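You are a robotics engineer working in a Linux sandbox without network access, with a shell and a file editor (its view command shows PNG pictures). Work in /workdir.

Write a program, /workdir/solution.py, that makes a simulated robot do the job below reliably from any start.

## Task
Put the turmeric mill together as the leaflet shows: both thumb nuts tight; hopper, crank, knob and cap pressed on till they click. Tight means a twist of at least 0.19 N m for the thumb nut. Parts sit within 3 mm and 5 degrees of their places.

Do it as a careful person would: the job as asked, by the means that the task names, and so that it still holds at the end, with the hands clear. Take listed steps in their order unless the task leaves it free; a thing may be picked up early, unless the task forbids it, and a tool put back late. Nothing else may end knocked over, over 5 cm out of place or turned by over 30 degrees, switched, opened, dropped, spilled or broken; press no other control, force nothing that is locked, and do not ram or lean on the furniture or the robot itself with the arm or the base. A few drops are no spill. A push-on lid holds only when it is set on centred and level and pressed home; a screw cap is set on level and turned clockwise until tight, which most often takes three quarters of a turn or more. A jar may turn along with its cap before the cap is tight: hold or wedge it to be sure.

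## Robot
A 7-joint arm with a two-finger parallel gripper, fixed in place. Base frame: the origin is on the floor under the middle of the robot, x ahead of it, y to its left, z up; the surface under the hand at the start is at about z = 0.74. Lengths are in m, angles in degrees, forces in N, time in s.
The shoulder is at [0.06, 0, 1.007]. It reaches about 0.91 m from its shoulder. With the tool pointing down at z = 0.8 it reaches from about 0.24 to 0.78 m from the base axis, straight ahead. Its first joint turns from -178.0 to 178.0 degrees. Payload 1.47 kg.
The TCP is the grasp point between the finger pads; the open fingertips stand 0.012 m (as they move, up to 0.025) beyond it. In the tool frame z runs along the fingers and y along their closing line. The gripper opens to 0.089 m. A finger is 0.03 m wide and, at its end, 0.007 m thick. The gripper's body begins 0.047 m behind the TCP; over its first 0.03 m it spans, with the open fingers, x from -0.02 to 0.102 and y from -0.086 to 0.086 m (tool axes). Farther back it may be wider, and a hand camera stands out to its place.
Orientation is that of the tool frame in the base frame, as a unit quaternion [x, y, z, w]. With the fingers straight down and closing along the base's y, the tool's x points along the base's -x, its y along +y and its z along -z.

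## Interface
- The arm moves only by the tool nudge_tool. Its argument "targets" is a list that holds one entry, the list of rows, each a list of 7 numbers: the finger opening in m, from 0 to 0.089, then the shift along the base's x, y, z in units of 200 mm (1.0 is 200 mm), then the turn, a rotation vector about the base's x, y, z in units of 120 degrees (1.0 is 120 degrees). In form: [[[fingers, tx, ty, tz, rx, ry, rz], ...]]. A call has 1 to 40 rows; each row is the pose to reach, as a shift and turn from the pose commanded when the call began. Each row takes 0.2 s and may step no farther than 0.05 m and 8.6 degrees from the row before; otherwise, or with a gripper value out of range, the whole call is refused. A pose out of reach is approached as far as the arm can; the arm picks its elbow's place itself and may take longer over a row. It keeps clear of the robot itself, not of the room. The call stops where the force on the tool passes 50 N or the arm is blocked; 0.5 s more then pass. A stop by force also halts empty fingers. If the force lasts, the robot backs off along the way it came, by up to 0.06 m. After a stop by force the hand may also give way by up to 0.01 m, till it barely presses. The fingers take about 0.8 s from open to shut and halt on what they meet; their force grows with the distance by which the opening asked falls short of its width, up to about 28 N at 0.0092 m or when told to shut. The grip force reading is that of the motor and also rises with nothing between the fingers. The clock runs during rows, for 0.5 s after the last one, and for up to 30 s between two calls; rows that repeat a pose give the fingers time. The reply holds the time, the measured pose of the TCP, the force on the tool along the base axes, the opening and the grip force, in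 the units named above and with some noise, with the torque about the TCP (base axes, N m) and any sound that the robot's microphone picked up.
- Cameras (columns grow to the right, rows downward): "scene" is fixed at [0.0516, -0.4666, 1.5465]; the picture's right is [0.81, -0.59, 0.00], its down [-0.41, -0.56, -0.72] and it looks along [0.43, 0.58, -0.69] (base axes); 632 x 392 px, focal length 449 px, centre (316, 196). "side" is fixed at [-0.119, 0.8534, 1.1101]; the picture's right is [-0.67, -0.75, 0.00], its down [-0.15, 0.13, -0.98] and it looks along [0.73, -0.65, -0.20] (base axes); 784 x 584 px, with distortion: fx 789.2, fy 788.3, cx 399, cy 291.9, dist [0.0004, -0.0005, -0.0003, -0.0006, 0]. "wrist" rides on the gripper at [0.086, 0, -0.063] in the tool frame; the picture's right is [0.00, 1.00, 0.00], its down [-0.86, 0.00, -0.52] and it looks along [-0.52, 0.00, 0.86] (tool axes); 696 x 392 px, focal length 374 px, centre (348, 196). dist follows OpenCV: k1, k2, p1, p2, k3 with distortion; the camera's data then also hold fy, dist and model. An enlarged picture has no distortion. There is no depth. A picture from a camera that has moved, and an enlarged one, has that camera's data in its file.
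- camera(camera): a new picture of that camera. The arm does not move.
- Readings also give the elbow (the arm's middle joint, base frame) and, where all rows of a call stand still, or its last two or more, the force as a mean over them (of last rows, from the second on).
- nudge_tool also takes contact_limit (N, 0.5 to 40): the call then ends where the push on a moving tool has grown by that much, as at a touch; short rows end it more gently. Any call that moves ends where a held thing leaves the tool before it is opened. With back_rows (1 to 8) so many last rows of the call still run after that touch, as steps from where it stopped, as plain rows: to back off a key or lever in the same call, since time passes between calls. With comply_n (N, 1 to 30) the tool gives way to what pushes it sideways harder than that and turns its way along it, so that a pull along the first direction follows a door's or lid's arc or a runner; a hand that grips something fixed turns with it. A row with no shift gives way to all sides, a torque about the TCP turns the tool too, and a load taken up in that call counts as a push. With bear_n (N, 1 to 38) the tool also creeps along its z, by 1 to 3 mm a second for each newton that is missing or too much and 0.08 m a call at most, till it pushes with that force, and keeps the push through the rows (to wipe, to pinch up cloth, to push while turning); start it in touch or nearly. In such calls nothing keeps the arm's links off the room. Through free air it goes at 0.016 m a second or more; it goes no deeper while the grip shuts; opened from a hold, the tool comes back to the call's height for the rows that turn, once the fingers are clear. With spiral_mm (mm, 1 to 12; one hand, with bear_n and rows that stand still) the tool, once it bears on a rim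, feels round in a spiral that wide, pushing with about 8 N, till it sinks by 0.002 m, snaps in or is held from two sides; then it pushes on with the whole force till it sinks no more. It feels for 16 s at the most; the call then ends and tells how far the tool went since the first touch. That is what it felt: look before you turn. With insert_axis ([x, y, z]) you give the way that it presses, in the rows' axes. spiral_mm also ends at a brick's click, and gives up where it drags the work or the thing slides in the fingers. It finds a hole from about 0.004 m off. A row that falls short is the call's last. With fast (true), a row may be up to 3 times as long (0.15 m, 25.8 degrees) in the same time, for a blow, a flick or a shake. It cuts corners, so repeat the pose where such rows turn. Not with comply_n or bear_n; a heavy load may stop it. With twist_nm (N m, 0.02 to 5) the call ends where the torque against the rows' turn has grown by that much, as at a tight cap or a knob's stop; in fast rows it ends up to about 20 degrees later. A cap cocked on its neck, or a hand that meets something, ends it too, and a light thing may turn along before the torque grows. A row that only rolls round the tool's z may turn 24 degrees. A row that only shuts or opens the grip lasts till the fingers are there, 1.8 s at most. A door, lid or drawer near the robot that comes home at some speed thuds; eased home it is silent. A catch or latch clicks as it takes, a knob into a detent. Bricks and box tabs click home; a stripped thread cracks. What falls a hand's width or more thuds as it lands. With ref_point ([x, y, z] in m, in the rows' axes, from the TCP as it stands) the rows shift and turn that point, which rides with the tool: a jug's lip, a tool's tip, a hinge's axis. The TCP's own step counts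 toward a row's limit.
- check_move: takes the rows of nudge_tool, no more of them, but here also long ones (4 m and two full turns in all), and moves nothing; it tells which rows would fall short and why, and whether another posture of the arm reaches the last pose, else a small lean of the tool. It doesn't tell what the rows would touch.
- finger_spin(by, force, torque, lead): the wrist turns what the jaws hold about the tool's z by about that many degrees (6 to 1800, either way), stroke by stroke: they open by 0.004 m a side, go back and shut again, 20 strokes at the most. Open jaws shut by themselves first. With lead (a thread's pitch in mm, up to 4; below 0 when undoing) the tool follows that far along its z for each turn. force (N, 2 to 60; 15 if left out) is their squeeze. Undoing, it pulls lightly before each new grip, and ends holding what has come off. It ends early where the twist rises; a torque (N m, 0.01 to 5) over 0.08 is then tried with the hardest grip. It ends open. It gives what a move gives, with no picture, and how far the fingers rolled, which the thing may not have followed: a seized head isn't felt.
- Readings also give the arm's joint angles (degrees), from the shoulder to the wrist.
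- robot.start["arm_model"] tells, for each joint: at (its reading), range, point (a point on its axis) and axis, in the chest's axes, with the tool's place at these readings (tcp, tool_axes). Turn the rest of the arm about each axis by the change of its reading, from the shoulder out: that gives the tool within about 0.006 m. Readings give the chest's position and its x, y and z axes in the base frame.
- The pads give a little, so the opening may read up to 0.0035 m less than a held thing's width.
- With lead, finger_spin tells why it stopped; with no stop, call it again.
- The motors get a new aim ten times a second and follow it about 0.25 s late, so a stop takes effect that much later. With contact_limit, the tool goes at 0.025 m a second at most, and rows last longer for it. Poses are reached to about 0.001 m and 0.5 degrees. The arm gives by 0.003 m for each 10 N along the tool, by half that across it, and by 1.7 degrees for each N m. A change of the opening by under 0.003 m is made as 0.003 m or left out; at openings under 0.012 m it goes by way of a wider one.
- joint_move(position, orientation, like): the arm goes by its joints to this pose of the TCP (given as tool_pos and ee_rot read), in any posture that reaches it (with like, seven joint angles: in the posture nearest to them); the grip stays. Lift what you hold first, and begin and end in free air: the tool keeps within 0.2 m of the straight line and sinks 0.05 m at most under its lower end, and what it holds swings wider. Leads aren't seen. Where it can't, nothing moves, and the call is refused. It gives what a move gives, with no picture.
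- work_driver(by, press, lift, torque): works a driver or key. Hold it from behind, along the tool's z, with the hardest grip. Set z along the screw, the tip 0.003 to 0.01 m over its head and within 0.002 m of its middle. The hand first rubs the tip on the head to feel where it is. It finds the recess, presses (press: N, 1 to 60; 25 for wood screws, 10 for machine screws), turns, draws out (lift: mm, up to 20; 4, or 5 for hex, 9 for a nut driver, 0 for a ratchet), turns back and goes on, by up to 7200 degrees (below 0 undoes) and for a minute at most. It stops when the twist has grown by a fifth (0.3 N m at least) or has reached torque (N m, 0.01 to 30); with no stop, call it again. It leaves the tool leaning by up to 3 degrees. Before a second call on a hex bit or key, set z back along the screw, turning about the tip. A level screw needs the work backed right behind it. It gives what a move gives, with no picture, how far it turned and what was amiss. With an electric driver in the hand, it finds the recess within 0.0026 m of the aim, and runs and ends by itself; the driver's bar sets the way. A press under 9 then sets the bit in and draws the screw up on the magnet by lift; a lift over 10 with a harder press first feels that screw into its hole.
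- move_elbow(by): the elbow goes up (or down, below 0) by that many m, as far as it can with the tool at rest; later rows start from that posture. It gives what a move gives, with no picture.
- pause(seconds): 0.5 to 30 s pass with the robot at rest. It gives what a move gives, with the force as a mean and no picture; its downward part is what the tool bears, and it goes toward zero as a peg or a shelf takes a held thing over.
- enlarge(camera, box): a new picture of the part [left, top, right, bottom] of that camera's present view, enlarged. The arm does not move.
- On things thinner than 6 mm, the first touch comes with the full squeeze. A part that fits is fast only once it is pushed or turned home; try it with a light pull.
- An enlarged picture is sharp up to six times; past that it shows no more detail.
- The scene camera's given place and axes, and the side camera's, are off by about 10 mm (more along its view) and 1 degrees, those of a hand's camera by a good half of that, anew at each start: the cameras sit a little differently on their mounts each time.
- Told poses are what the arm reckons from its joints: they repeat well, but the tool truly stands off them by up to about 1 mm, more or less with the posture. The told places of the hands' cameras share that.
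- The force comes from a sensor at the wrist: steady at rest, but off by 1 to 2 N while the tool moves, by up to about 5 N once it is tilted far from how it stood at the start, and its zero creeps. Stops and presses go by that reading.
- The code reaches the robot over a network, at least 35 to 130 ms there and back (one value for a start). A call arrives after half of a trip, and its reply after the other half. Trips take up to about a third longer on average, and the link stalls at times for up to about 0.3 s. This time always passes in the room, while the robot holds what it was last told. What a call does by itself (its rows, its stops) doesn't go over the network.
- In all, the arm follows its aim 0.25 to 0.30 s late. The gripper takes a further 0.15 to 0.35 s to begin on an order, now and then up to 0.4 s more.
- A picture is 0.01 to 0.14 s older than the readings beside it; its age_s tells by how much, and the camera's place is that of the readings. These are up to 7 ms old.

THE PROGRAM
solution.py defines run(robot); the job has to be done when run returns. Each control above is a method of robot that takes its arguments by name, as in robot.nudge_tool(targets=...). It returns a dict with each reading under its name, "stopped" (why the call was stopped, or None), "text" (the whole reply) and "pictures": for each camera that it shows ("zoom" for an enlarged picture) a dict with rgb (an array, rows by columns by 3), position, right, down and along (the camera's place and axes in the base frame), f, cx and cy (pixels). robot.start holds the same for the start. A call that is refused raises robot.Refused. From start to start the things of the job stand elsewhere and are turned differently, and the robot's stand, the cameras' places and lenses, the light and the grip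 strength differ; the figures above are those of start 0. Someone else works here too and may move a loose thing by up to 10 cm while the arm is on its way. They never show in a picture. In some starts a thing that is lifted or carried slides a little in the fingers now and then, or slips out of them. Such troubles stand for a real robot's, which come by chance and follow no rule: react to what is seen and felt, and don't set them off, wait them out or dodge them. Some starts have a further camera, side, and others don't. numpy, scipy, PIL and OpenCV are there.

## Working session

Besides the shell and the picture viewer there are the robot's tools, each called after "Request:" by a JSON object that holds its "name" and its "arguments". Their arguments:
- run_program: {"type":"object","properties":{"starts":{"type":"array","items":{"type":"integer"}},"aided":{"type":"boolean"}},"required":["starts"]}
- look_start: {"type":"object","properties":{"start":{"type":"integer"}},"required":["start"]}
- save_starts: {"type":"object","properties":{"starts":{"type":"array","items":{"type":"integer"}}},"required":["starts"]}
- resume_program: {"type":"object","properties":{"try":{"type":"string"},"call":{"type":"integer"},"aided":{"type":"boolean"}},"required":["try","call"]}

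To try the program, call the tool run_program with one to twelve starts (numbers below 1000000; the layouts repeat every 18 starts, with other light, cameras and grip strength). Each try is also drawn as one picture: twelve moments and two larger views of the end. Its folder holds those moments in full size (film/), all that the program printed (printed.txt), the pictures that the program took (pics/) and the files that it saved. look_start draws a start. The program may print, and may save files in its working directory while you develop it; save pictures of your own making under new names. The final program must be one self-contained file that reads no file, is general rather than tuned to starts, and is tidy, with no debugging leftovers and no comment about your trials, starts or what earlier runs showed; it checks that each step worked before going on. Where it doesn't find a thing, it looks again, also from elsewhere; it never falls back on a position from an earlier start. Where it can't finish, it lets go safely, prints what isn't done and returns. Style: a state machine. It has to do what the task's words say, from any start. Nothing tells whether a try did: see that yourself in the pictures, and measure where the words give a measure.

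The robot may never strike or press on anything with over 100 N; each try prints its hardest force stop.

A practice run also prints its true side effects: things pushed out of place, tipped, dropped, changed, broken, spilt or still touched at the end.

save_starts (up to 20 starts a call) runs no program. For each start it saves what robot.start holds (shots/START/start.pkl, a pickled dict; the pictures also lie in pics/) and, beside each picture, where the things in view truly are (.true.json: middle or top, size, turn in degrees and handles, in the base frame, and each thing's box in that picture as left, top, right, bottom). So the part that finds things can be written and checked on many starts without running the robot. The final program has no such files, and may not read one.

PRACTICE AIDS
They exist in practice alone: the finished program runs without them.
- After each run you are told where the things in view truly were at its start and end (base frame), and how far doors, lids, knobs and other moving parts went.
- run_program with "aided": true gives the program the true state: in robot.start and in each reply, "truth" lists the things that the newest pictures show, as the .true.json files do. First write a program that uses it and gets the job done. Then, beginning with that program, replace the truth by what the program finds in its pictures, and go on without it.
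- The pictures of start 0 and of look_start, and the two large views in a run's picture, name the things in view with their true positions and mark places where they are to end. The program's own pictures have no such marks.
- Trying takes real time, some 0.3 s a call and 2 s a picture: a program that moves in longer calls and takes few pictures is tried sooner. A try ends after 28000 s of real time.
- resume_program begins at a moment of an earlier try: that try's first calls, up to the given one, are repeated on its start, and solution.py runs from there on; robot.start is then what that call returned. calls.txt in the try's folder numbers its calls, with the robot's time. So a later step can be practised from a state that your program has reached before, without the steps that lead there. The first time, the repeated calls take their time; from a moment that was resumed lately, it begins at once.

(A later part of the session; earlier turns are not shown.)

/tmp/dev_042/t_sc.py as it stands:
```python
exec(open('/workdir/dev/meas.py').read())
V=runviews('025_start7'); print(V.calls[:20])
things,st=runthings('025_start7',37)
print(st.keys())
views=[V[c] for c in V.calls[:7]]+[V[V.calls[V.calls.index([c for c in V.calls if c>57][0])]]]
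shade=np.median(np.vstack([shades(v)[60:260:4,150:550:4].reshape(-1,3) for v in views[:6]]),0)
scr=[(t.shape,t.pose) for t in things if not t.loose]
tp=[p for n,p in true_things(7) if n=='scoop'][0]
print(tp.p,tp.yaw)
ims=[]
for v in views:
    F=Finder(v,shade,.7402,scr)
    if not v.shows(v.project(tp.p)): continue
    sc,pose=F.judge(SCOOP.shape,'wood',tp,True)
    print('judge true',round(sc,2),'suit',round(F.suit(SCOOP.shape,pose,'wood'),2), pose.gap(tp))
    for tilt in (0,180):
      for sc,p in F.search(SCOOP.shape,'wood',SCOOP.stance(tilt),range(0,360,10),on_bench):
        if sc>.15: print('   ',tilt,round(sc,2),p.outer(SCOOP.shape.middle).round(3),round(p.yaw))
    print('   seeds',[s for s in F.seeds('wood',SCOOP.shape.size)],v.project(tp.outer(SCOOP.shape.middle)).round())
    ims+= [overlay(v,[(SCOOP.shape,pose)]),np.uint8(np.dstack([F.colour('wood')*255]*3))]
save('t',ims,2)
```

```bash
cd /workdir && cat dev/p5*.py
```

```text
# ---------------------------------------------------------------- planning moves and grips

ALL_LEANS = range(-40, 60, 5)


def hand_boxes(opening):
    """The hand as boxes in the tool's frame, for its half with positive y: low corner, high corner."""
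    tip, gap = tip_length(opening) / MM, opening / 2 / MM
    return MM * np.array([[-15, gap, tip - 8, 15, gap + 7, tip],
                          [-15, gap, tip - 38, 15, gap + 13, tip - 8],
                          [-15, 14, -50, 15, gap + 42, tip - 38],
                          [-20, -50, -77, 20, 50, tip - 72],
                          [-38, -55, -150, 38, 55, -72],
                          [-56, -30, -130, 0, 30, -78],
                          [20, -16, -120, 102, 16, -47]])


def finger_shape(opening):
    x0, y0, _, x1, y1, _ = hand_boxes(opening)[1] / MM
    tip = tip_length(opening) / MM
    return Shape(box(x0, x1, y0 - 0.5, y1, -50, tip), box(x0, x1, -y1, 0.5 - y0, -50, tip))


def lowest(boxes, tool):
    """The height of each box's lowest corner."""
    middle, half = (boxes[:, :3] + boxes[:, 3:]) / 2, (boxes[:, 3:] - boxes[:, :3]) / 2
    up = tool.R[2]
    return tool.p[2] + middle @ [up[0], -abs(up[1]), up[2]] - half @ np.abs(up)


def box_gap(boxes, Q):
    """The least distance between boxes and points, up to 0.05 m; negative for a point inside."""
    outside = np.maximum(boxes[:, None, :3] - Q, Q - boxes[:, None, 3:])
    return (np.linalg.norm(np.maximum(outside, 0), axis=2) + np.minimum(outside.max(2), 0)).min(initial=0.05)


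def room(boxes, tool, points):
    """The least distance between the hand and the points."""
    Q = tool.inner(points)
    Q = Q[(np.abs(Q) < [0.16, 0.14, 0.2]).all(1)]
    Q[:, 1] = np.abs(Q[:, 1])
    return box_gap(boxes, Q)


def clearance(tool, boxes, points, load):
    """How near the hand and its load (a shape and its pose in the hand, or None) come to the points or the table."""
    gap = min(room(boxes, tool, points), lowest(boxes, tool).min() - TABLE_Z)
    if load:
        shape, pose = load[0], tool @ load[1]
        gap = min(gap, box_gap(np.r_[shape.low, shape.high][None], pose.inner(points)),
                  pose.outer(shape.hull)[:, 2].min() - TABLE_Z)
    return gap


def shaft_free(leg, boxes, points, load):
    """Whether nothing hangs in a way that leads up through these poses. It may start in a narrow place."""
    margin = min(clearance(leg[0], boxes, points, load) - MM, MM)
    return all(clearance(pose, boxes, points, load) > margin for a, b in zip(leg, leg[1:]) for pose in straight(a, b, 0.012))


def walls_about(part, points):
    """Those of the points that a part can run into as it slides."""
    return cKDTree(points[points[:, 2] > part.points[:, 2].min() + 2 * MM])


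class Setback(Exception):
    """A step that did not go as planned."""


def grip_pose(point, width, dip, R, offset):
    """The tool's pose with the point between the pads and the fingertips' lowest corner dip below it.

    The more the hand leans, the nearer to that corner the point has to lie.
    """
    slope = R[2, 0]
    least = 15 * MM - (dip + 0.5 * MM * R[2, 2]) / max(abs(slope), 0.01)
    aside = np.clip(15 * slope + offset, -10, 10) * MM
    if least > 0:
        aside = math.copysign(max(aside * np.sign(slope), least), slope)
    depth = (dip + aside * slope - 15 * MM * abs(slope)) / -R[2, 2]
    return Pose(point + R @ [aside, 0, depth - tip_length(width)], R)


def spanning(part, yaw):
    """The hold across a part's middle for a hand with this yaw."""
    return Hold(tuple(part.shape.middle / MM), np.ptp(part.points @ level(yaw + 90)) / MM, 6)


def closings(part, holds):
    """The holds on a part as it rests, each with the hand's yaws at which the jaws close about level on it.

    Given no holds, the jaws take a lying part roughly, from any side.
    """
    if part.rolled:
        return [(part.kind.bar_holds[int(part.tilt > 135)], (part.pose.yaw, part.pose.yaw + 180))]
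    if abs(part.pose.axis[2]) > 0.9:
        return [(hold, part.pose.yaw + np.arange(hold.spin, hold.spin + 360, hold.step)) for hold in holds]
    if not holds:
        return [(spanning(part, yaw), (yaw, yaw + 180)) for yaw in range(0, 180, 15) if spanning(part, yaw).width < 45]
    along = heading(part.pose.axis)
    spin = heading(part.pose.R.T @ level(along + 90)) - 90
    across = [(hold, (along, along + 180)) for hold in holds if abs(wrap(spin - hold.spin, hold.step)) < 16]
    ends = spanning(part, along + 90)
    by_ends = ends.width < 70 and part.kind.period < 180 and abs(part.pose.axis[2]) < 0.3
    return across + [(ends, (along - 90, along + 90))] * int(by_ends)


def squared(pose, point, jaws):
    """The pose into which jaws that shut along this line turn a part which tilts toward one of them."""
    slant = 90 - angle_between(pose.axis, jaws)
    return pose.turned(slant * unit(np.cross(jaws, pose.axis)), point) if abs(slant) < 45 else pose


@dataclass
class Grip:
    """One way to take a part, in its frame: the tool as it comes down, the tool once the jaws are shut, and the point."""
    approach: Pose
    tool: Pose
    point: np.ndarray
    width: float
    opening: float
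    lean: float
    cost: float

    def on(self, part):
        """The tool's pose at a part that rests."""
        return part.pose @ self.approach

    def leans_for(self, tilt, short=0):
        """The hand's leans at which the part's axis has this tilt (None: the one it had when it was taken).

        They may lie beyond the hand's range by short.
        """
        axis = tool_attitude(0, self.lean) @ self.tool.R[2]
        if tilt is None:
            return [self.lean]
        now = math.degrees(math.atan2(axis[0], axis[2]))
        leans = {round(self.lean + wrap(side * tilt - now), 1) for side in (-1, 1)}
        return [lean for lean in leans if -50 - short < lean < 60 + short and abs(axis[1]) < 0.3]


class Planner:
    """Finds postures, grips and ways that keep the arm clear of given points."""

    LINK_RADIUS = 0.055

    def __init__(self, arm):
        self.arm, self.kinematics = arm, arm.kinematics
        self.failed = []

    def link_room(self, joints, points):
        links = self.kinematics.links(joints)
        gap = cdist(links, points[::3]).min(initial=1.0)
        return min(gap, links[:, 2].min() - TABLE_Z) - self.LINK_RADIUS

    def posture(self, tool, boxes, points, margin):
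        """Joint angles for a pose in which all stays clear, or None."""
        if lowest(boxes[2:], tool).min() < TABLE_Z + 6 * MM or room(boxes, tool, points) < margin:
            return None
        joints = self.kinematics.solve(tool)
        return joints if joints is not None and self.link_room(joints, points) > 0.01 else None

    def ascent(self, tool, height):
        """Poses from this one up to a height, drawn in toward the shoulder as far as reach asks; or None."""
        inward = unit((self.kinematics.shoulder - tool.p) * [1, 1, 0])
        poses, drawn = [tool], 0.0
        for rise in np.linspace(0, height - tool.p[2], 1 + max(0, math.ceil((height - tool.p[2]) / 0.03)))[1:]:
            while self.kinematics.solve(tool.shifted(rise * UP + drawn * inward)) is None:
                drawn += 0.01
                if drawn > rise / 2:
                    return None
            poses.append(tool.shifted(rise * UP + drawn * inward))
        return poses

    def strain(self, tool, opening, points, rise):
        """How awkward it is to come straight down to a pose, with a halt at rise above it; None where the arm cannot."""
        boxes = hand_boxes(opening)
        joints = self.posture(tool, boxes, points, 2 * MM)
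        above = None if joints is None else self.kinematics.solve(tool.shifted(rise * UP))
        if above is None or abs(above[6] - joints[6]) > 90:
            return None
        gap = min(room(boxes, tool.shifted(height * UP), points) for height in np.arange(0, max(rise, 0.18), 0.015))
        if gap < 2 * MM:
            return None
        return abs(joints[6]) / 150 + (max(joints[3] - 140, 0) + max(20 - joints[5], 0)) / 20 + 12 * MM / min(gap, 0.03)

    def grips(self, part, holds, leans, points, offsets=(0,)):
        """The ways in which the hand can take a part, the easiest first. An offset (mm) takes it by the pads' edge."""
        found = []
        for hold, yaws in closings(part, holds):
            point, width, askew = np.array(hold.point) * MM, hold.width * MM, math.radians(abs(hold.askew))
            if askew and cdist([part.middle], points).min() < part.shape.size / 2 + 5 * MM:
                continue
            span = width / math.cos(askew) + 0.03 * math.tan(askew)
            dip = min(hold.dip * MM, part.pose.outer(point)[2] - part.points[:, 2].min() - 1.5 * MM)
            for yaw, lean, offset in itertools.product(yaws, leans, offsets):
                spot = part.pose.outer(point)
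                tool = grip_pose(spot, width, dip, tool_attitude(yaw, lean), offset)
                if room(hand_boxes(width)[3:], tool, part.points) < 3 * MM:
                    continue
                approach, held = tool.turned(hold.askew * UP, spot), squared(part.pose, spot, tool.R[:, 1])
                cost = abs(lean) / 10 + held.gap(part.pose)[1] / 5 + 3 * (hold is not part.kind.holds[0])
                cost += 5 * sum(approach.near(bad, 0.008, 25) for bad in self.failed)
                for spare, narrow in ((16 * MM, 0), (8 * MM, 1)):
                    grip = Grip(part.pose.inverse() @ approach, held.inverse() @ tool, point, width,
                                min(span + spare, WIDE_OPEN), lean, cost + narrow)
                    strain = self.strain(approach, grip.opening, points, hover_height(part, tool))
                    if strain is not None:
                        grip.cost += strain
                        found.append(grip)
                        if strain < 2.5:
                            break
        return sorted(found, key=lambda grip: grip.cost)

    def way_out(self, part, points):
        """The level shift that best brings the fingers and the part in them out from under what hangs low over them."""
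        tool, boxes, top = self.arm.aim, hand_boxes(self.arm.width), part.points[:, 2].max()
        roof = points[(points[:, 2] > top - 2 * MM) & (points[:, 2] < top + 0.06)]
        plan, walls = cKDTree(roof[:, :2]), walls_about(part, points)

        def shaft(shift):
            gaps = [room(boxes[:2], tool.shifted(shift + rise * UP), roof) for rise in np.arange(0, 0.05, 0.005)]
            return min(*gaps, plan.query((part.points + shift)[:, :2])[0].min())

        def ease(shift):
            gaps = [min(room(boxes, tool.shifted(step), points), walls.query(part.points + step)[0].min(), 3 * MM)
                    for step in np.linspace(0.1, 1, 10)[:, None] * shift]
            return np.mean(gaps) + min(gaps) - np.linalg.norm(shift) / 50

        if shaft(np.zeros(3)) > 1.5 * MM:
            return np.zeros(3)
        shifts = [length * level(angle) for length in (0.01, 0.02, 0.03, 0.04) for angle in range(0, 360, 10)]
        return max((shift for shift in shifts if shaft(shift) > 4 * MM), key=ease, default=np.zeros(3))

    def pusher(self, part, shift, points):
        """The pose behind a part from which the shut fingers can push it by this shift, or None."""
        heights = part.points[:, 2].min() + 6 * MM, part.points[:, 2].max() - MM
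        crowd = np.vstack([points, part.points])
        for z, lean, side in itertools.product(heights, sorted(ALL_LEANS[::2], key=abs), (90, 270, 0, 180)):
            tool = grip_pose(np.array([*part.middle[:2], z]), 0, 3 * MM, tool_attitude(heading(shift) + side, lean), 0)
            while room(hand_boxes(0), tool, part.points) < 3 * MM:
                tool = tool.shifted(-1.5 * MM * unit(shift))
            if not any(tool.near(bad, 0.008, 25) for bad in self.failed) and all(
                    self.strain(tool.shifted(gone * shift), 0, near, 0.04) is not None
                    for gone, near in ((0, crowd), (1, points), (0.5, points))):
                return tool
        return None

    def push(self, part, points):
        """A way to push a part to where the jaws can take it: the pose to start from and the shift; or None."""
        walls = walls_about(part, points)
        for shift in (length * level(angle) for length in (0.025, 0.05) for angle in range(0, 360, 15)):
            stages = [part.at(part.pose.shifted(gone * (shift - 3 * MM * unit(shift)))) for gone in np.linspace(0, 1, 9)]
            gaps = [walls.query(stage.points[::3])[0].min() for stage in stages]
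            tool = self.pusher(part, shift, points) if min(gaps) > min(gaps[0], 3 * MM) - MM else None
            if tool and self.grips(stages[-1], part.kind.holds, ALL_LEANS[::2], points):
                return tool, shift
        return None

    def set_fingers(self, opening, points):
        """Opens or shuts the empty hand, once it has risen far enough for the fingers to meet nothing."""
        arm, before = self.arm, self.arm.opening
        sweep = np.vstack([hand_boxes(width)[:3] for width in np.linspace(before, opening, 8)])
        rise = next((z for z in np.arange(0, 0.1, 0.01) if room(sweep, arm.aim.shifted(z * UP), points) > 0.01), 0.1)
        if rise:
            arm.shift(rise * UP)
        arm.set_opening(opening)
        if arm.width > opening + 4.5 * MM:
            arm.set_opening(before)
            raise Setback("the fingers met something as they shut")

    def swing_room(self, start, end, boxes, points, load):
        count = 2 + int(np.abs((end - start) * [1, 1, 1, 1, 0.5, 0.5, 0.25]).max() / 1.5)
        least = 1.0
        for joints in np.linspace(start, end, count):
            tool = self.kinematics.forward(np.radians(joints))[0]
            least = min(least, clearance(tool, boxes, points, load), self.link_room(joints, points))
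        return least

    def travel(self, goal, boxes, points, load=None):
        """Takes the tool to a pose: up as far as needed, across by the joints, and down."""
        arm = self.arm
        ways = []
        for height in min(arm.aim.p[2], goal.p[2]) + np.arange(0, 0.34, 0.03):
            up, down = self.ascent(arm.aim, height), self.ascent(goal, height)
            if up and down and all(shaft_free(leg, boxes, points, load) for leg in (up, down)):
                start, end = self.kinematics.solve(up[-1]) if up[1:] else arm.joints, self.kinematics.solve(down[-1])
                if end is not None:
                    gaps = [clearance(pose, boxes, points, load) for leg in (up, down) for pose in leg
                            if np.linalg.norm((pose.p - leg[0].p)[:2]) > 0]
                    gap = min([self.swing_room(start, end, boxes, points, load), *gaps])
                    ways.append((gap, len(ways), up, down, end))
                    if ways[-1][0] > 0.03:
                        break
        if not ways or max(ways)[0] < 0.008:
            raise Setback("no clear way for the arm")
        _, _, up, down, end = max(ways)
        stopped = (up[1:] and arm.send(up[1:])) or arm.swing(down[-1], end) or arm.send([*down[::-1], goal])
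        if stopped:
            raise Setback(f"the arm was stopped on its way ({stopped})")

    def routes(self, start, goal, points):
        """Corners of ways between two places: up, across by way of a bend, up or down, and across again.

        Those come first that stay low, over bare table and on this side of the goal, where a fall does the least harm.
        """
        routes = []
        for z in start[2] + np.array([0, 0.03, 0.07, 0.12]):
            around = [goal + reach * level(angle) for reach in (0.11, 0.15) for angle in range(0, 360, 30)]
            for stage in around if goal[2] > z + 0.03 else [goal]:
                for aside in (0, 0.06, -0.06, 0.14, -0.14, 0.24, -0.24):
                    bend = (start + stage) / 2 + aside * level(heading(stage - start) + 90)
                    routes.append([start, *([x, y, z] for x, y, _ in (start, bend, stage)), stage, goal])
        routes = np.array(routes)
        legs = np.diff(routes, axis=1)
        marks = routes[:, :-1, None] + legs[:, :, None] * np.linspace(0.05, 0.95, 8)[:, None]
        crowded = ramp(cKDTree(points[::3, :2]).query(marks[..., :2])[0], 0.06, 0.02)
        behind = ramp((marks - goal) @ level(heading(goal - self.kinematics.shoulder)), 0.02, 0.07)
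        harm = ((marks[..., 2] - TABLE_Z) * (1 + 3 * crowded + 2 * behind)).mean(2) * np.linalg.norm(legs, axis=2)
        return routes[np.argsort(harm.sum(1))]

    def rows_along(self, corners, start, goal):
        """Poses along a route. The hand turns on the way across, in the sense that its last joint allows."""
        yaws = [tilt_and_yaw(pose.R)[1] for pose in (start, goal)]
        middles = [heading(pose.p - self.kinematics.shoulder) - 180 for pose in (start, goal)]
        first, last = (middle + wrap(yaw - middle) for yaw, middle in zip(yaws, middles))
        tilt = turn_vector(turn([0, 0, first - last]) @ goal.R @ start.R.T)
        lengths = np.linalg.norm(np.diff(corners, axis=0), axis=1)
        shares = [0, 0, (lengths[1] + MM) / (lengths[1] + lengths[2] + 2 * MM), 1, 1, 1]
        rows = []
        for k, length in enumerate(lengths):
            angle = (shares[k + 1] - shares[k]) * (abs(last - first) + np.linalg.norm(tilt))
            count = math.ceil(max(length / 0.025, angle / 8))
            for gone in [*np.linspace(0, 1, count + 1)[1:], 1] if count else []:
                share = shares[k] + gone * (shares[k + 1] - shares[k])
                rows.append(Pose(corners[k] + gone * (corners[k + 1] - corners[k]),
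                                 turn([0, 0, share * (last - first)]) @ turn(share * tilt) @ start.R))
        return rows

    def passable(self, rows, boxes, points, load):
        """Whether the arm can follow the rows with everything clear. It may start and end in a narrow place."""
        ends = [(pose.p, clearance(pose, boxes, points, load) - MM) for pose in (self.arm.aim, rows[-1])]
        for pose in rows:
            margin = min(0.012, *(gap + max(np.linalg.norm(pose.p - p) - 0.07, 0) / 4 for p, gap in ends))
            if clearance(pose, boxes, points, load) < margin:
                return False
        before = self.arm.joints
        for pose in rows:
            joints = self.kinematics.solve(pose)
            if joints is None or abs(joints[6] - before[6]) > 90 or self.link_room(joints, points) < 0.01:
                return False
            before = joints
        return True

    def convey(self, goal, boxes, points, load):
        """Takes the tool and its load to a pose by the safest route that is open, else high over everything."""
        arm = self.arm
        for corners in self.routes(arm.aim.p, goal.p, points)[:400]:
            rows = self.rows_along(corners, arm.aim, goal)
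            if self.passable(rows, boxes, points, load):
                stopped = arm.send(rows)
                if stopped:
                    raise Setback(f"the arm was stopped on its way ({stopped})")
                break
        if not arm.aim.near(goal, MM, 1):
            self.travel(goal, boxes, points, load)


def hover_height(part, tool):
    """How far above its grip the hand stops to look at a part."""
    return part.points[:, 2].max() + 0.03 - lowest(hand_boxes(0.04), tool).min()
```

```bash
cd /workdir && cat dev/p7*.py; cat dev/x_dev.py; cat dev/t_sc.py; cat dev/ed.py; cat dev/sm.py; cat dev/lg.sh
```

```text
# ---------------------------------------------------------------- the part in the hand

class Hand:
    """Takes one part at a time, and knows how it sits between the fingers."""

    def __init__(self, arm, planner, bench):
        self.arm, self.planner, self.bench = arm, planner, bench
        self.part = self.grip = self.grasp = None

    @property
    def pose(self):
        return self.arm.pose @ self.grasp

    @property
    def holds(self):
        return self.part is not None and self.arm.width > self.arm.opening + 2.5 * MM

    def check(self):
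        if not self.holds:
            raise Setback(f"the {self.part.kind.name} slipped out of the fingers")

    def grasp_at(self, part, grip):
        """Comes down on a part from above it and grips it."""
        arm, tool = self.arm, grip.on(part)
        opening = arm.opening
        arm.line(tool.shifted(UP * (arm.aim.p[2] - tool.p[2] - 0.018)), rest=0)
        arm.line(tool, step=0.01, contact_limit=5)
        self.planner.failed.append(tool)
        if arm.pose.gap(tool)[0] > 2.5 * MM:
            raise Setback(f"the fingers met something beside the {part.kind.name}")
        arm.set_opening(grip.width - 12 * MM)
        if abs(arm.width - grip.width) > 3.5 * MM:
            arm.set_opening(opening)
            raise Setback(f"what the fingers met is not as wide as the {part.kind.name}")
        self.planner.failed.pop()
        self.part, self.grip = part, grip
        self.grasp = grip.tool.inverse().shifted(arm.pose.inner(tool.p) * [1, 0, 1])
        self.bench.things.remove(part)
        part.loose = True

    def lift(self, aside):
        """Draws the part aside and lifts it over the things that lie about; warily if it may be caught under one."""
        arm, part, start = self.arm, self.part, self.arm.aim
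        tops = [thing.points[:, 2].max() for thing in self.bench.things if thing.loose and thing.kind is not SPINDLE]
        rise = max([self.bench.table_z + 0.025, *tops]) + (12 + part.kind.sag) * MM - part.points[:, 2].min()
        tool = start.shifted(aside)
        rows = self.planner.ascent(tool, tool.p[2] + max(rise, 0.03)) or [tool.shifted(0.03 * UP)]
        rows = [tool.shifted(0.01 * UP), *rows[1:], rows[-1]]
        if part.studied or aside.any():
            stopped = arm.send([*straight(start, tool, 0.005), *rows], contact_limit=10)
        else:
            stopped = arm.send(rows)
        self.check()
        if stopped:
            arm.line(start, step=0.005, contact_limit=10)
            self.let_go(0.03)
            self.planner.failed.append(start)
            raise Setback(f"the {part.kind.name} is caught under something")

    def regard(self, suspicious=False):
        """Measures how the part sits in the fingers: as gripped, or else slid down and tipped. Tells if either fits."""
        kind, shape, point = self.part.kind, self.part.shape, self.grip.point
        view = self.arm.look(self.pose.outer(shape.middle), 1.3 * shape.size + 0.02)
        screens = self.bench.screens([view])
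        axes = view.tool.R @ tool_attitude(0, self.grip.lean).T
        swivel = 3 if kind is CRANK else 0.1
        before = view.tool @ self.grasp

        def fitted(start, across, down, pitch):
            pose, support = fit([view], shape, start, (across, 0.5, down, 0.1, pitch, swivel), screens=screens,
                                pivot=point, axes=axes)
            shift = (pose.outer(point) - before.outer(point)) / MM
            oddness = 0.04 * np.linalg.norm(shift[:2]) + max(0.05 * shift[2], -0.01 * shift[2])
            return support - oddness - 0.01 * min(pose.gap(before)[1], 8), np.linalg.norm(shift), pose

        # One picture hardly tells a shift across the fingers from one along them, so these are tried apart.
        merit, shift, pose = fitted(before, 2, 0, 0.3)
        if suspicious or shift > 1.1 or merit < kind.plain + 0.05:
            slid = [fitted(before.turned(pitch * axes[:, 1], before.outer(point)).shifted(-sag * MM * UP), 0.2, 3, 4)
                    for sag in (0, 4, 8) for pitch in (-14, -7, 0, 7, 14)]
            merit, _, pose = max([(merit + 0.05 * (shift < 1.1), shift, pose), *slid], key=lambda result: result[0])
        if merit > 0.45:
            self.grasp = view.tool.inverse() @ pose
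        return merit > 0.45

    def carry(self, pose):
        """Brings the part to a pose through free air."""
        self.planner.convey(pose @ self.grasp.inverse(), hand_boxes(self.arm.width), self.bench.points(),
                            (self.part.shape, self.grasp))
        self.check()

    def move(self, pose, **options):
        """Moves the part straight to a pose. Returns why it stopped, if it did."""
        stopped = self.arm.line(pose @ self.grasp.inverse(), **options)
        self.check()
        return stopped

    def follow(self, poses, **options):
        """Moves the part through poses that lie close together."""
        self.arm.send([pose @ self.grasp.inverse() for pose in (*poses, poses[-1])], **options)
        self.check()

    def let_go(self, rise):
        """Opens a little and rises; a finger that lies under the part is drawn out first. Notes where the part was left."""
        part, part.pose = self.part, self.pose
        self.arm.set_opening(self.grip.width + 8 * MM)
        self.bench.things.append(part)
        self.part = None
        if abs(self.arm.aim.R[2, 1]) > 0.5:
            self.arm.shift(-0.03 * self.arm.aim.axis, step=0.005)
        self.arm.shift(rise * UP, step=0.02)

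import pickle,time,traceback
np.set_printoptions(suppress=True,linewidth=200)
def log(*a):
    s=' '.join(str(np.round(x,2)) if isinstance(x,(np.ndarray,float,np.floating)) else str(x) for x in a); open('log.txt','a').write(s+'\n')
def dump(v): return dict(rgb=v.rgb,position=v.told.p,right=v.told.R[:,0],down=v.told.R[:,1],along=v.told.R[:,2],f=v.f,cx=v.centre[0]+.5,cy=v.centre[1]+.5)
NS=[0]; A=[None]; LAST={}; NCALL=[0]
def snap(name,view,items=()):
    im=(255*(view.rgb/255.)**0.75).astype(np.uint8)
    for sh,pose,*scr in items:
        o=Outline(view,sh,pose,scr[0] if scr else ())
        for u in o.pixels(pose)[0]: cv2.circle(im,(int(round(u[0]*16)),int(round(u[1]*16))),10,(255,0,255),-1,cv2.LINE_AA,4)
    NS[0]+=1; cv2.imwrite(f's{NS[0]:03d}_{name.replace(" ","_")}.jpg',im[:,:,::-1]); return f's{NS[0]:03d}'
def wrapm(cls,name,after=None,before=None):
    f=getattr(cls,name)
    def g(self,*a,**k):
        c=before(self,*a,**k) if before else None
        r=f(self,*a,**k)
        if after: after(self,r,c,*a,**k)
        return r
    g.__name__=name; setattr(cls,name,g)
def where():
    a=A[0]; p=(a.hand.pose.p if a.hand.part else a.arm.pose.outer([0,0,tip_length(a.arm.width)]))
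    return ((a.bench.mill.pose.inner(p) if a.bench.mill else p)/MM).round(1)
def _look(s,v,c,*a,**k):
    LAST['view']=v; NCALL[0]+=1
    LAST.setdefault('views',[]).append((NCALL[0],v.told.p,v.told.R,v.f,v.centre,v.opening))
wrapm(Arm,'look',_look)
def _call(s,r,c,control,aim=None,**k):
    NCALL[0]+=1; x=s.reading; opts={n:v for n,v in k.items() if n in('contact_limit','bear_n','spiral_mm')}
    extra={n:v for n,v in x.items() if n in('heard','fingers rolled')}
    if r or extra or opts or (np.linalg.norm(s.force)>4 and not LAST.get("quiet")): log('   #%d'%NCALL[0],control[:6],*opts.values(),'t',x['time_s'],where(),'F',s.force,'w',round(s.width*1000,1),(r or '')[:60],extra or '')
wrapm(Arm,'call',_call)
for n in 'survey choose search approach set_down lower_in slide_in tighten release check press tick_off inspect recover give_up take_again put_back turn_crank push_scoop'.split():
    def _b(s,n=n):
        if n=='recover' or n=='give_up':
            log('!!',n,s.trouble,'#%d'%NCALL[0],s.arm.reading['time_s'],where()); print('!',int(s.arm.reading['time_s']),s.job.kind.name if s.todo else '',s.trouble[:70])
        elif n not in('choose','tick_off','release','check'): log(' ' if n!='approach' else '==',n.replace('approach','pick'),s.move.part.kind.name if s.move else '','#%d'%NCALL[0],'t',s.arm.reading['time_s'],*((s.move.part.pose.p.round(3).tolist(),'tilt',round(s.move.part.tilt),'lean',s.move.grip.lean,'cost',s.move.grip.cost,'seat' if s.move.to_seat else s.move.goal.p) if n=='approach' else ()))
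        if n in('choose',): savestate(s)
    wrapm(Assembly,n,before=_b)
KINDS={k.name:k for k in [MILL,LEAFLET,HOLDER]+[j.kind for j in JOBS]}
def savestate(s):
    b=s.bench; a=s.arm
    LAST.setdefault('states',{})[NCALL[0]]=dict(things=[(t.kind.name,t.pose.p,t.pose.R,t.score,t.loose) for t in b.things],flags=[(t.studied,t.leaning) for t in b.things],z=b.table_z,shade=b.table_shade,clutter=b.clutter,fallen=[k.name for k in b.fallen],todo=len(s.todo),mount=(a.mount.p,a.mount.R),offset=np.median(a.offsets,0),aim=(a.aim.p,a.aim.R),opening=a.opening,start={n:s.robot.start[n] for n in('arm_model','chest position')})
def _cal(s,r,c): log('mount',s.arm.mount.p/MM,turn_vector(s.arm.mount.R),'mill',s.mill.pose.p/MM,s.mill.pose.yaw,s.mill.score)
wrapm(Bench,'calibrate',_cal)
def _stock(s,r,c,views,**k):
    new=[t for t in s.things if t not in c]; gone=[t for t in c if t not in s.things]
    f=lambda T:' '.join(f'{t.kind.name[:9]}({t.middle[0]:.2f},{t.middle[1]:.2f}{",T%d"%round(t.tilt) if t.tilt>20 else ""}){t.score:.2f}' for t in T)
    if new or gone: log('  stock +',f(new),'-',f(gone),snap('stock',views[-1],[(t.shape,t.pose) for t in s.things if t.loose]) if views else '')
wrapm(Bench,'take_stock',_stock,lambda s,v,**k:list(s.things))
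wrapm(Bench,'find_clutter',lambda s,r,c,v:log('clutter',len(s.clutter),'near',int((s.clutter[:,1]>-.4).sum()),'leaflet',[(t.pose.p.round(3),round(t.score,2)) for t in s.things if t.kind is LEAFLET]))
wrapm(Bench,'follow_leaflet',lambda s,r,c,v:[log('  LEAFLET moved',(t.pose.p-c[0].p)/MM,t.pose.yaw-c[0].yaw) for t in s.things if t.kind is LEAFLET and t.pose is not c[0]],lambda s,v:[t.pose for t in s.things if t.kind is LEAFLET])
wrapm(Bench,'examine',lambda s,r,c,t:log('  found',(t.pose.p-c.p)/MM,turn_vector(t.pose.R@c.R.T).round(1),r,snap(t.kind.name+'_hover',LAST['view'],[(t.shape,t.pose,s.screens([LAST['view']],t))])),lambda s,t:t.pose)
wrapm(Bench,'study',lambda s,r,c,t:log('  study',t.kind.name,'#%d'%NCALL[0],t.middle.round(3).tolist(),'tilt',round(c),'->',round(t.tilt),'LEANING'*int(t.leaning),r,snap(t.kind.name+'_study',LAST['view'],[(t.shape,t.pose,s.screens([LAST['view']],t))])),lambda s,t:t.tilt)
wrapm(Hand,'regard',lambda s,r,c,*a,**k:log('  inhand',(s.grasp.outer(s.grip.point)-c.outer(s.grip.point))/MM,turn_vector(s.grasp.R@c.R.T).round(1),_fit([LAST['view']],s.part.shape,LAST['view'].tool@s.grasp,(.01,)*6,(.5,),s.bench.screens([LAST['view']]))[1],'' if r else 'ASKEW',where(),snap(s.part.kind.name+'_hand',LAST['view'],[(s.part.shape,LAST['view'].tool@s.grasp,s.bench.screens([LAST['view']]))])),lambda s,*a,**k:s.grasp)
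wrapm(Bench,'locate',lambda s,r,c,t,V,rises:log('  measure',t.kind.name,len(V),s.mill.pose.R.T@(r[0].p-t.pose.p)/MM,turn_vector(r[0].R@t.pose.R.T).round(1),r[1],snap(t.kind.name+'_seat',V[-1],[(t.shape,r[0],s.screens(V,t))])))
wrapm(Bench,'follow_crank',lambda s,r,c,t:log('  follow',t.kind.name,r,s.mill.pose.inner(t.pose.p)/MM,t.pose.yaw-s.mill.pose.yaw,snap('follow',LAST['view'],[(t.shape,t.pose)])))
def _pass(s,r,c,rows,*a):
    LAST['tried']=LAST.get('tried',0)+1
    if r: log('  route',LAST.pop('tried'),len(rows),'z',round((rows[len(rows)//3].p[2]-TABLE_Z)*1000),'cpu',time.process_time()-LAST['t0'])
wrapm(Planner,'passable',_pass); wrapm(Planner,'convey',before=lambda s,*a:LAST.update(t0=time.process_time(),tried=0))
wrapm(Planner,'travel',before=lambda s,g,b,p,load=None:load and log('  HIGH carry',LAST.get('tried')))
_fit=fit
def fit(views,shape,pose,*a,**k):
    r=_fit(views,shape,pose,*a,**k)
    if LAST.get('sight') is not None and shape is not A[0].hand.part.shape: LAST['sight'].append((views[0],shape,r,a[2]))
    return r
def _sight(s,way,c):
    L=LAST.pop('sight'); L=L[:1]+sorted(L[1:],key=lambda x:np.linalg.norm((x[2][0].p-way(185).p)[:2]))[:1]; log('  sight',s.bench.mill.pose.inner(way(s.job.entry).p)/MM,[round(r[1],2) for _,_,r,_ in L],snap(s.job.kind.name+'_sight',L[-1][0],[(L[-1][1],L[-1][2][0],L[-1][3])]))
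wrapm(Assembly,'sight',_sight,lambda s:LAST.update(sight=[]))
RESUME=None
def resumed(robot):
    import base64,zlib
    st=pickle.loads(zlib.decompress(base64.b64decode(RESUME)))
    class R:
        start={**st['start'],**robot.start,**{k:v for k,v in robot.camera(camera='wrist').items() if k=='pictures' or k not in robot.start}}
        def __getattr__(s,n): return getattr(robot,n)
    s=Assembly(R()); b=s.bench; a=s.arm; NCALL[0]=st['call']+1
    b.things=[Thing(KINDS[n],Pose(p,R_),sc,lo) for n,p,R_,sc,lo in st['things']]; [(setattr(t,'studied',f[0]),setattr(t,'leaning',f[1])) for t,f in zip(b.things,st.get('flags',()))]; b.mill=b.fitted(MILL); b.surveyed=True; b.table_z=st['z']; b.table_shade=st['shade']; b.clutter=st['clutter']
    b.fallen={KINDS[n] for n in st['fallen']}; s.todo=JOBS[len(JOBS)-st['todo']:]; b.wanted=Counter([HOLDER]+[j.kind for j in s.todo])
    a.mount.p,a.mount.R=st['mount']; a.offsets=[st['offset']]*5; a.aim=Pose(*st['aim']) if st['exact'] else a.pose; a.opening=st['opening'] if st['exact'] else a.width
    s.survey=s.choose; return s
def run(robot):
    A[0]=s=Assembly(robot) if not RESUME else resumed(robot); t=time.process_time()
    try: s.run()
    except Exception: log(traceback.format_exc()); print(traceback.format_exc()[-300:])
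    log('END t',s.arm.reading['time_s'],'cpu',time.process_time()-t,'todo',len(s.todo))
    pickle.dump(dict(states=LAST.get('states'),views=LAST.get('views')),open('state.pkl','wb'))
exec(open('/workdir/dev/t_state.py').read())
KINDS={k.name:k for k in [MILL,LEAFLET,HOLDER]+[j.kind for j in JOBS]}
s=state('048_start78',759); b=s.bench; pl=s.planner; part=b.fitted(SCOOP)
for g in pl.grips(part,part.kind.holds[:1],ALL_LEANS,b.points(part))[:8]:
    goal=g.on(part).shifted(.04*UP); bx=hand_boxes(g.opening); out=[]
    for h in goal.p[2]+np.arange(0,.34,.06):
        d=pl.ascent(goal,h); out.append(None if not d else round(1000*min(clearance(d[-1],bx,b.points(),None),pl.link_room(pl.kinematics.solve(d[-1]),b.points()))))
    print(g.lean,round(tilt_and_yaw(goal.R)[1]),round(g.cost,1),out)
M=b.mill.pose; y=M.R[:,1]
print([(g.lean,round(g.cost,1)) for g in pl.grips(part,part.kind.holds[:1],range(30,60,5),b.points(part),(-9,0,9))][:5])
t=pl.pusher(part.at(part.pose.shifted(-.012*y)),.02*y,b.points(part)); print(t and (tilt_and_yaw(t.R),M.inner(t.outer([0,0,tip_length(0)]))/MM, pl.strain(t.shifted(.02*y),0,b.points(part),.04)))
def sub(f,a,b,n=1):
    f='/workdir/dev/'+f; s=open(f).read(); assert s.count(a)>=1,(f,a); open(f,'w').write(s.replace(a,b) if n==0 else s.replace(a,b,n))
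def cut(f,a,b,new):
    f='/workdir/dev/'+f; s=open(f).read(); i=s.index(a); j=s.index(b,i) if b else len(s); open(f,'w').write(s[:i]+new+s[j:])
P0,P1,P2,P3,P4,P5,P6,P7,P8,X='p0_head.py p1_shapes.py p2_parts.py p3_vision.py p4_arm.py p5_plan.py p6_bench.py p7_hand.py p8_job.py x_dev.py'.split()
import sys,re,glob,numpy as np
for d in sorted(glob.glob(f'/workdir/runs/{sys.argv[1]}_*'),key=lambda s:int(s.split('start')[-1])):
    L=open(d+'/log.txt').read()
    F=[np.linalg.norm(np.array(m.split(),float)) for m in re.findall(r'F \[(.*?)\]',L)]
    cur=None; snaps=[]; tw=[]; notes=[]; sights={}
    for l in L.splitlines():
        m=re.match(r'== pick (.*) #',l)
        if m: cur=m[1]
        if 'snap' in l or 'click' in l and 'heard' in l: snaps.append(cur[:3])
        if 'finger' in l and 'twist' in l: tw.append(re.search(r'\[(.*?)\]',l)[1].split()[2])
        if 'sight [' in l: sights[cur]=sights.get(cur,0)+1
        if 'crack' in l or 'thud' in l or 'HIGH' in l or 'take_again' in l or 'turn_crank' in l or 'put_back' in l: notes.append(cur[:6]+':'+re.search('crack|thud|HIGH|take_again|turn_crank|put_back',l)[0])
    print(d.split('_')[-1],'snaps',','.join(snaps),'twist',tw,'maxF',round(max(F)),'picks',L.count('== pick'),'resight',{k:v for k,v in sights.items() if v>1+(k=='thumb nut')},*notes,re.search(r'cpu \S+ todo \d+',L)[0] if 'END' in L else '')
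#!/bin/bash
# lg.sh run from_regex nlines : part of a log without the call lines
sed -n "/$2/,\$p" /workdir/runs/$1/log.txt | grep -v '^   #' | head -${3:-30} | cut -c1-200
```

```bash
cd /workdir && grep -l push_scoop runs/*/log.txt 2>/dev/null | head -20; sed -n '/^JOBS/,/^]/p' dev/p2_parts.py; grep -n "SCOOP" dev/p2_parts.py; sed -n '/^SCOOP/,/^$/p' dev/p2_parts.py | head -20; python3 dev/t_sc.py
```

```text
runs/036_start19/log.txt
runs/039_start43/log.txt
runs/058_start78/log.txt
runs/060_start78/log.txt
JOBS = [
    Job(RING_BURR, (0, 0, 62), 88, 67, yaws=(30, 150, 210, 330)),
    Job(SCOOP, (0, 0.8, 10), 10, 10, yaws=(270,), leans=(15, 25)),
    Job(SPINDLE, (0, 0, 56), 96, 56, yaws=(0, 180, 270), leans=(0, 10, 20, 30, 40)),
    Job(SPACER, (0, 0, 68), 185, 120, SPINDLE_END),
    Job(CONE_BURR, (0, 0, 80), 185, 105, SPINDLE_END),
    Job(AUGER, (0, 0, 107), 185, 119, SPINDLE_END),
    Job(HOPPER, (0, 0, 80), 185, 88, press=Press(44.5, front=37, lean=25)),
    Job(BRIDGE, (0, 0, 134), 185, 134, SPINDLE_END),
    Job(BUSH, (0, 0, 135), 185, 135, SPINDLE_END),
    Job(THUMB_NUT, (-POST_X, 0, 144), 158, 149, leans=(0,)),
    Job(THUMB_NUT, (POST_X, 0, 144), 158, 149, leans=(0,)),
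    Job(FINENESS_RING, (0, 0, 153), 185, 153, SPINDLE_END),
    Job(CRANK, (0, 0, 164), 185, 165, SPINDLE_END, yaws=(180, 0), press=Press(12, opening=12)),
    Job(CAP, (0, 0, 176.5), 185, 177, SPINDLE_END, press=Press(15)),
    Job(KNOB, (PIN_X, 0, 172), 188, 173, CRANK_PIN, yaws=(0, 180, 270), press=Press(38)),
]
83:SCOOP = Kind("scoop", "wood", Shape(Block(-26.1, -21.2, -30, 30, 0, 33.6, 2), Block(21.2, 26.1, -30, 30, 0, 33.6, 2),
159:    Job(SCOOP, (0, 0.8, 10), 10, 10, yaws=(270,), leans=(15, 25)),
SCOOP = Kind("scoop", "wood", Shape(Block(-26.1, -21.2, -30, 30, 0, 33.6, 2), Block(21.2, 26.1, -30, 30, 0, 33.6, 2),
                                    Block(-26.1, 26.1, -30, -26, 0, 33.6, 2), Block(-26.1, 26.1, 26, 30, 0, 33.6, 2),
                                    Block(-26.1, 26.1, -30, 30, 0, 2.3, 1.1), box(-21.2, 21.2, -26, 26, 2, 2.4),
                                    Block(-7.1, 7.1, -72.2, -28, 12.8, 26.9, 3.5)),
             (Hold((0, -54, 20), 14, 8, 90, 180), Hold((0, 0, 24), 52, 10, 90, 180), Hold((0, 0, 31), 60, 2.5, 0, 180)),
             period=360, plain=0.55)
SPINDLE = Kind("spindle", "steel", Shape(Turned([(0, 4), (1, 5), (119.5, 5), (119.5, 3.5), (128, 3.5), (129, 2.5)])),
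               tuple(Hold((0, 0, z), 10, 14) for z in (100, 65, 25)), tilts=(0, 90), plain=0.5, sag=30)
SPACER = Kind("spacer", "brass", tube([(0.3, 8), (11.7, 8)], 5.35), (Hold((0, 0, 6), 16, 4),), tilts=(0, 90), plain=0.7)
CONE_BURR = Kind("cone burr", "dark", tube([(0, 12.2), (16, 8), (27, 8)], 5.35), (Hold((0, 0, 22), 16, 5),),
                 tilts=(0, 100, 180), plain=0.65)
AUGER = Kind("auger", "orange", Shape(Turned([(0, 7.9), (20, 7.9)]), Turned([(3, 10.5), (16.5, 10.5)]), bore(5.8, 0, 20)),
             (Hold((0, 0, 10), 21, 7),), tilts=(0, 90))
HOPPER = Kind("hopper", "brass", Shape(Turned([(0, 28), (16.5, 28), (35, 37), (43.7, 37)]),
                                       Turned([(0, 24.9), (16.5, 24.9), (33, 34.1), (43.7, 34.1)], cut=True)),
              (Hold((0, 0, 39), 74, 5),), tilts=(0, 74.5, 180))
BRIDGE = Kind("bridge", "green", Shape(box(-61.9, 61.9, -12.9, 12.9, 0.2, 9.7), bore(8.25, 0.2, 9.7),
                                       bore(3.35, 0.2, 9.7, (-POST_X, 0)), bore(3.35, 0.2, 9.7, (POST_X, 0))),
              tuple(Hold((0, 0, 5), 25.8, 3.5, 0, 180, askew) for askew in (0, -35, 35)), period=180, tilts=(0,),
              bar_holds=(Hold((0, 0, 5), 9.5, 2), Hold((0, 0, 5), 25.8, 3.5)))
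[(45, np.float64(9.4)), (50, np.float64(10.3)), (45, np.float64(10.9)), (55, np.float64(11.1)), (50, np.float64(11.6))]
((array([  0.1542463, -39.9997026,   0.       ]), -179.77905790370386), array([ 4.03109664e-14, -9.86067322e+01,  2.26418141e+01]), np.float64(3.531347951604017))
```

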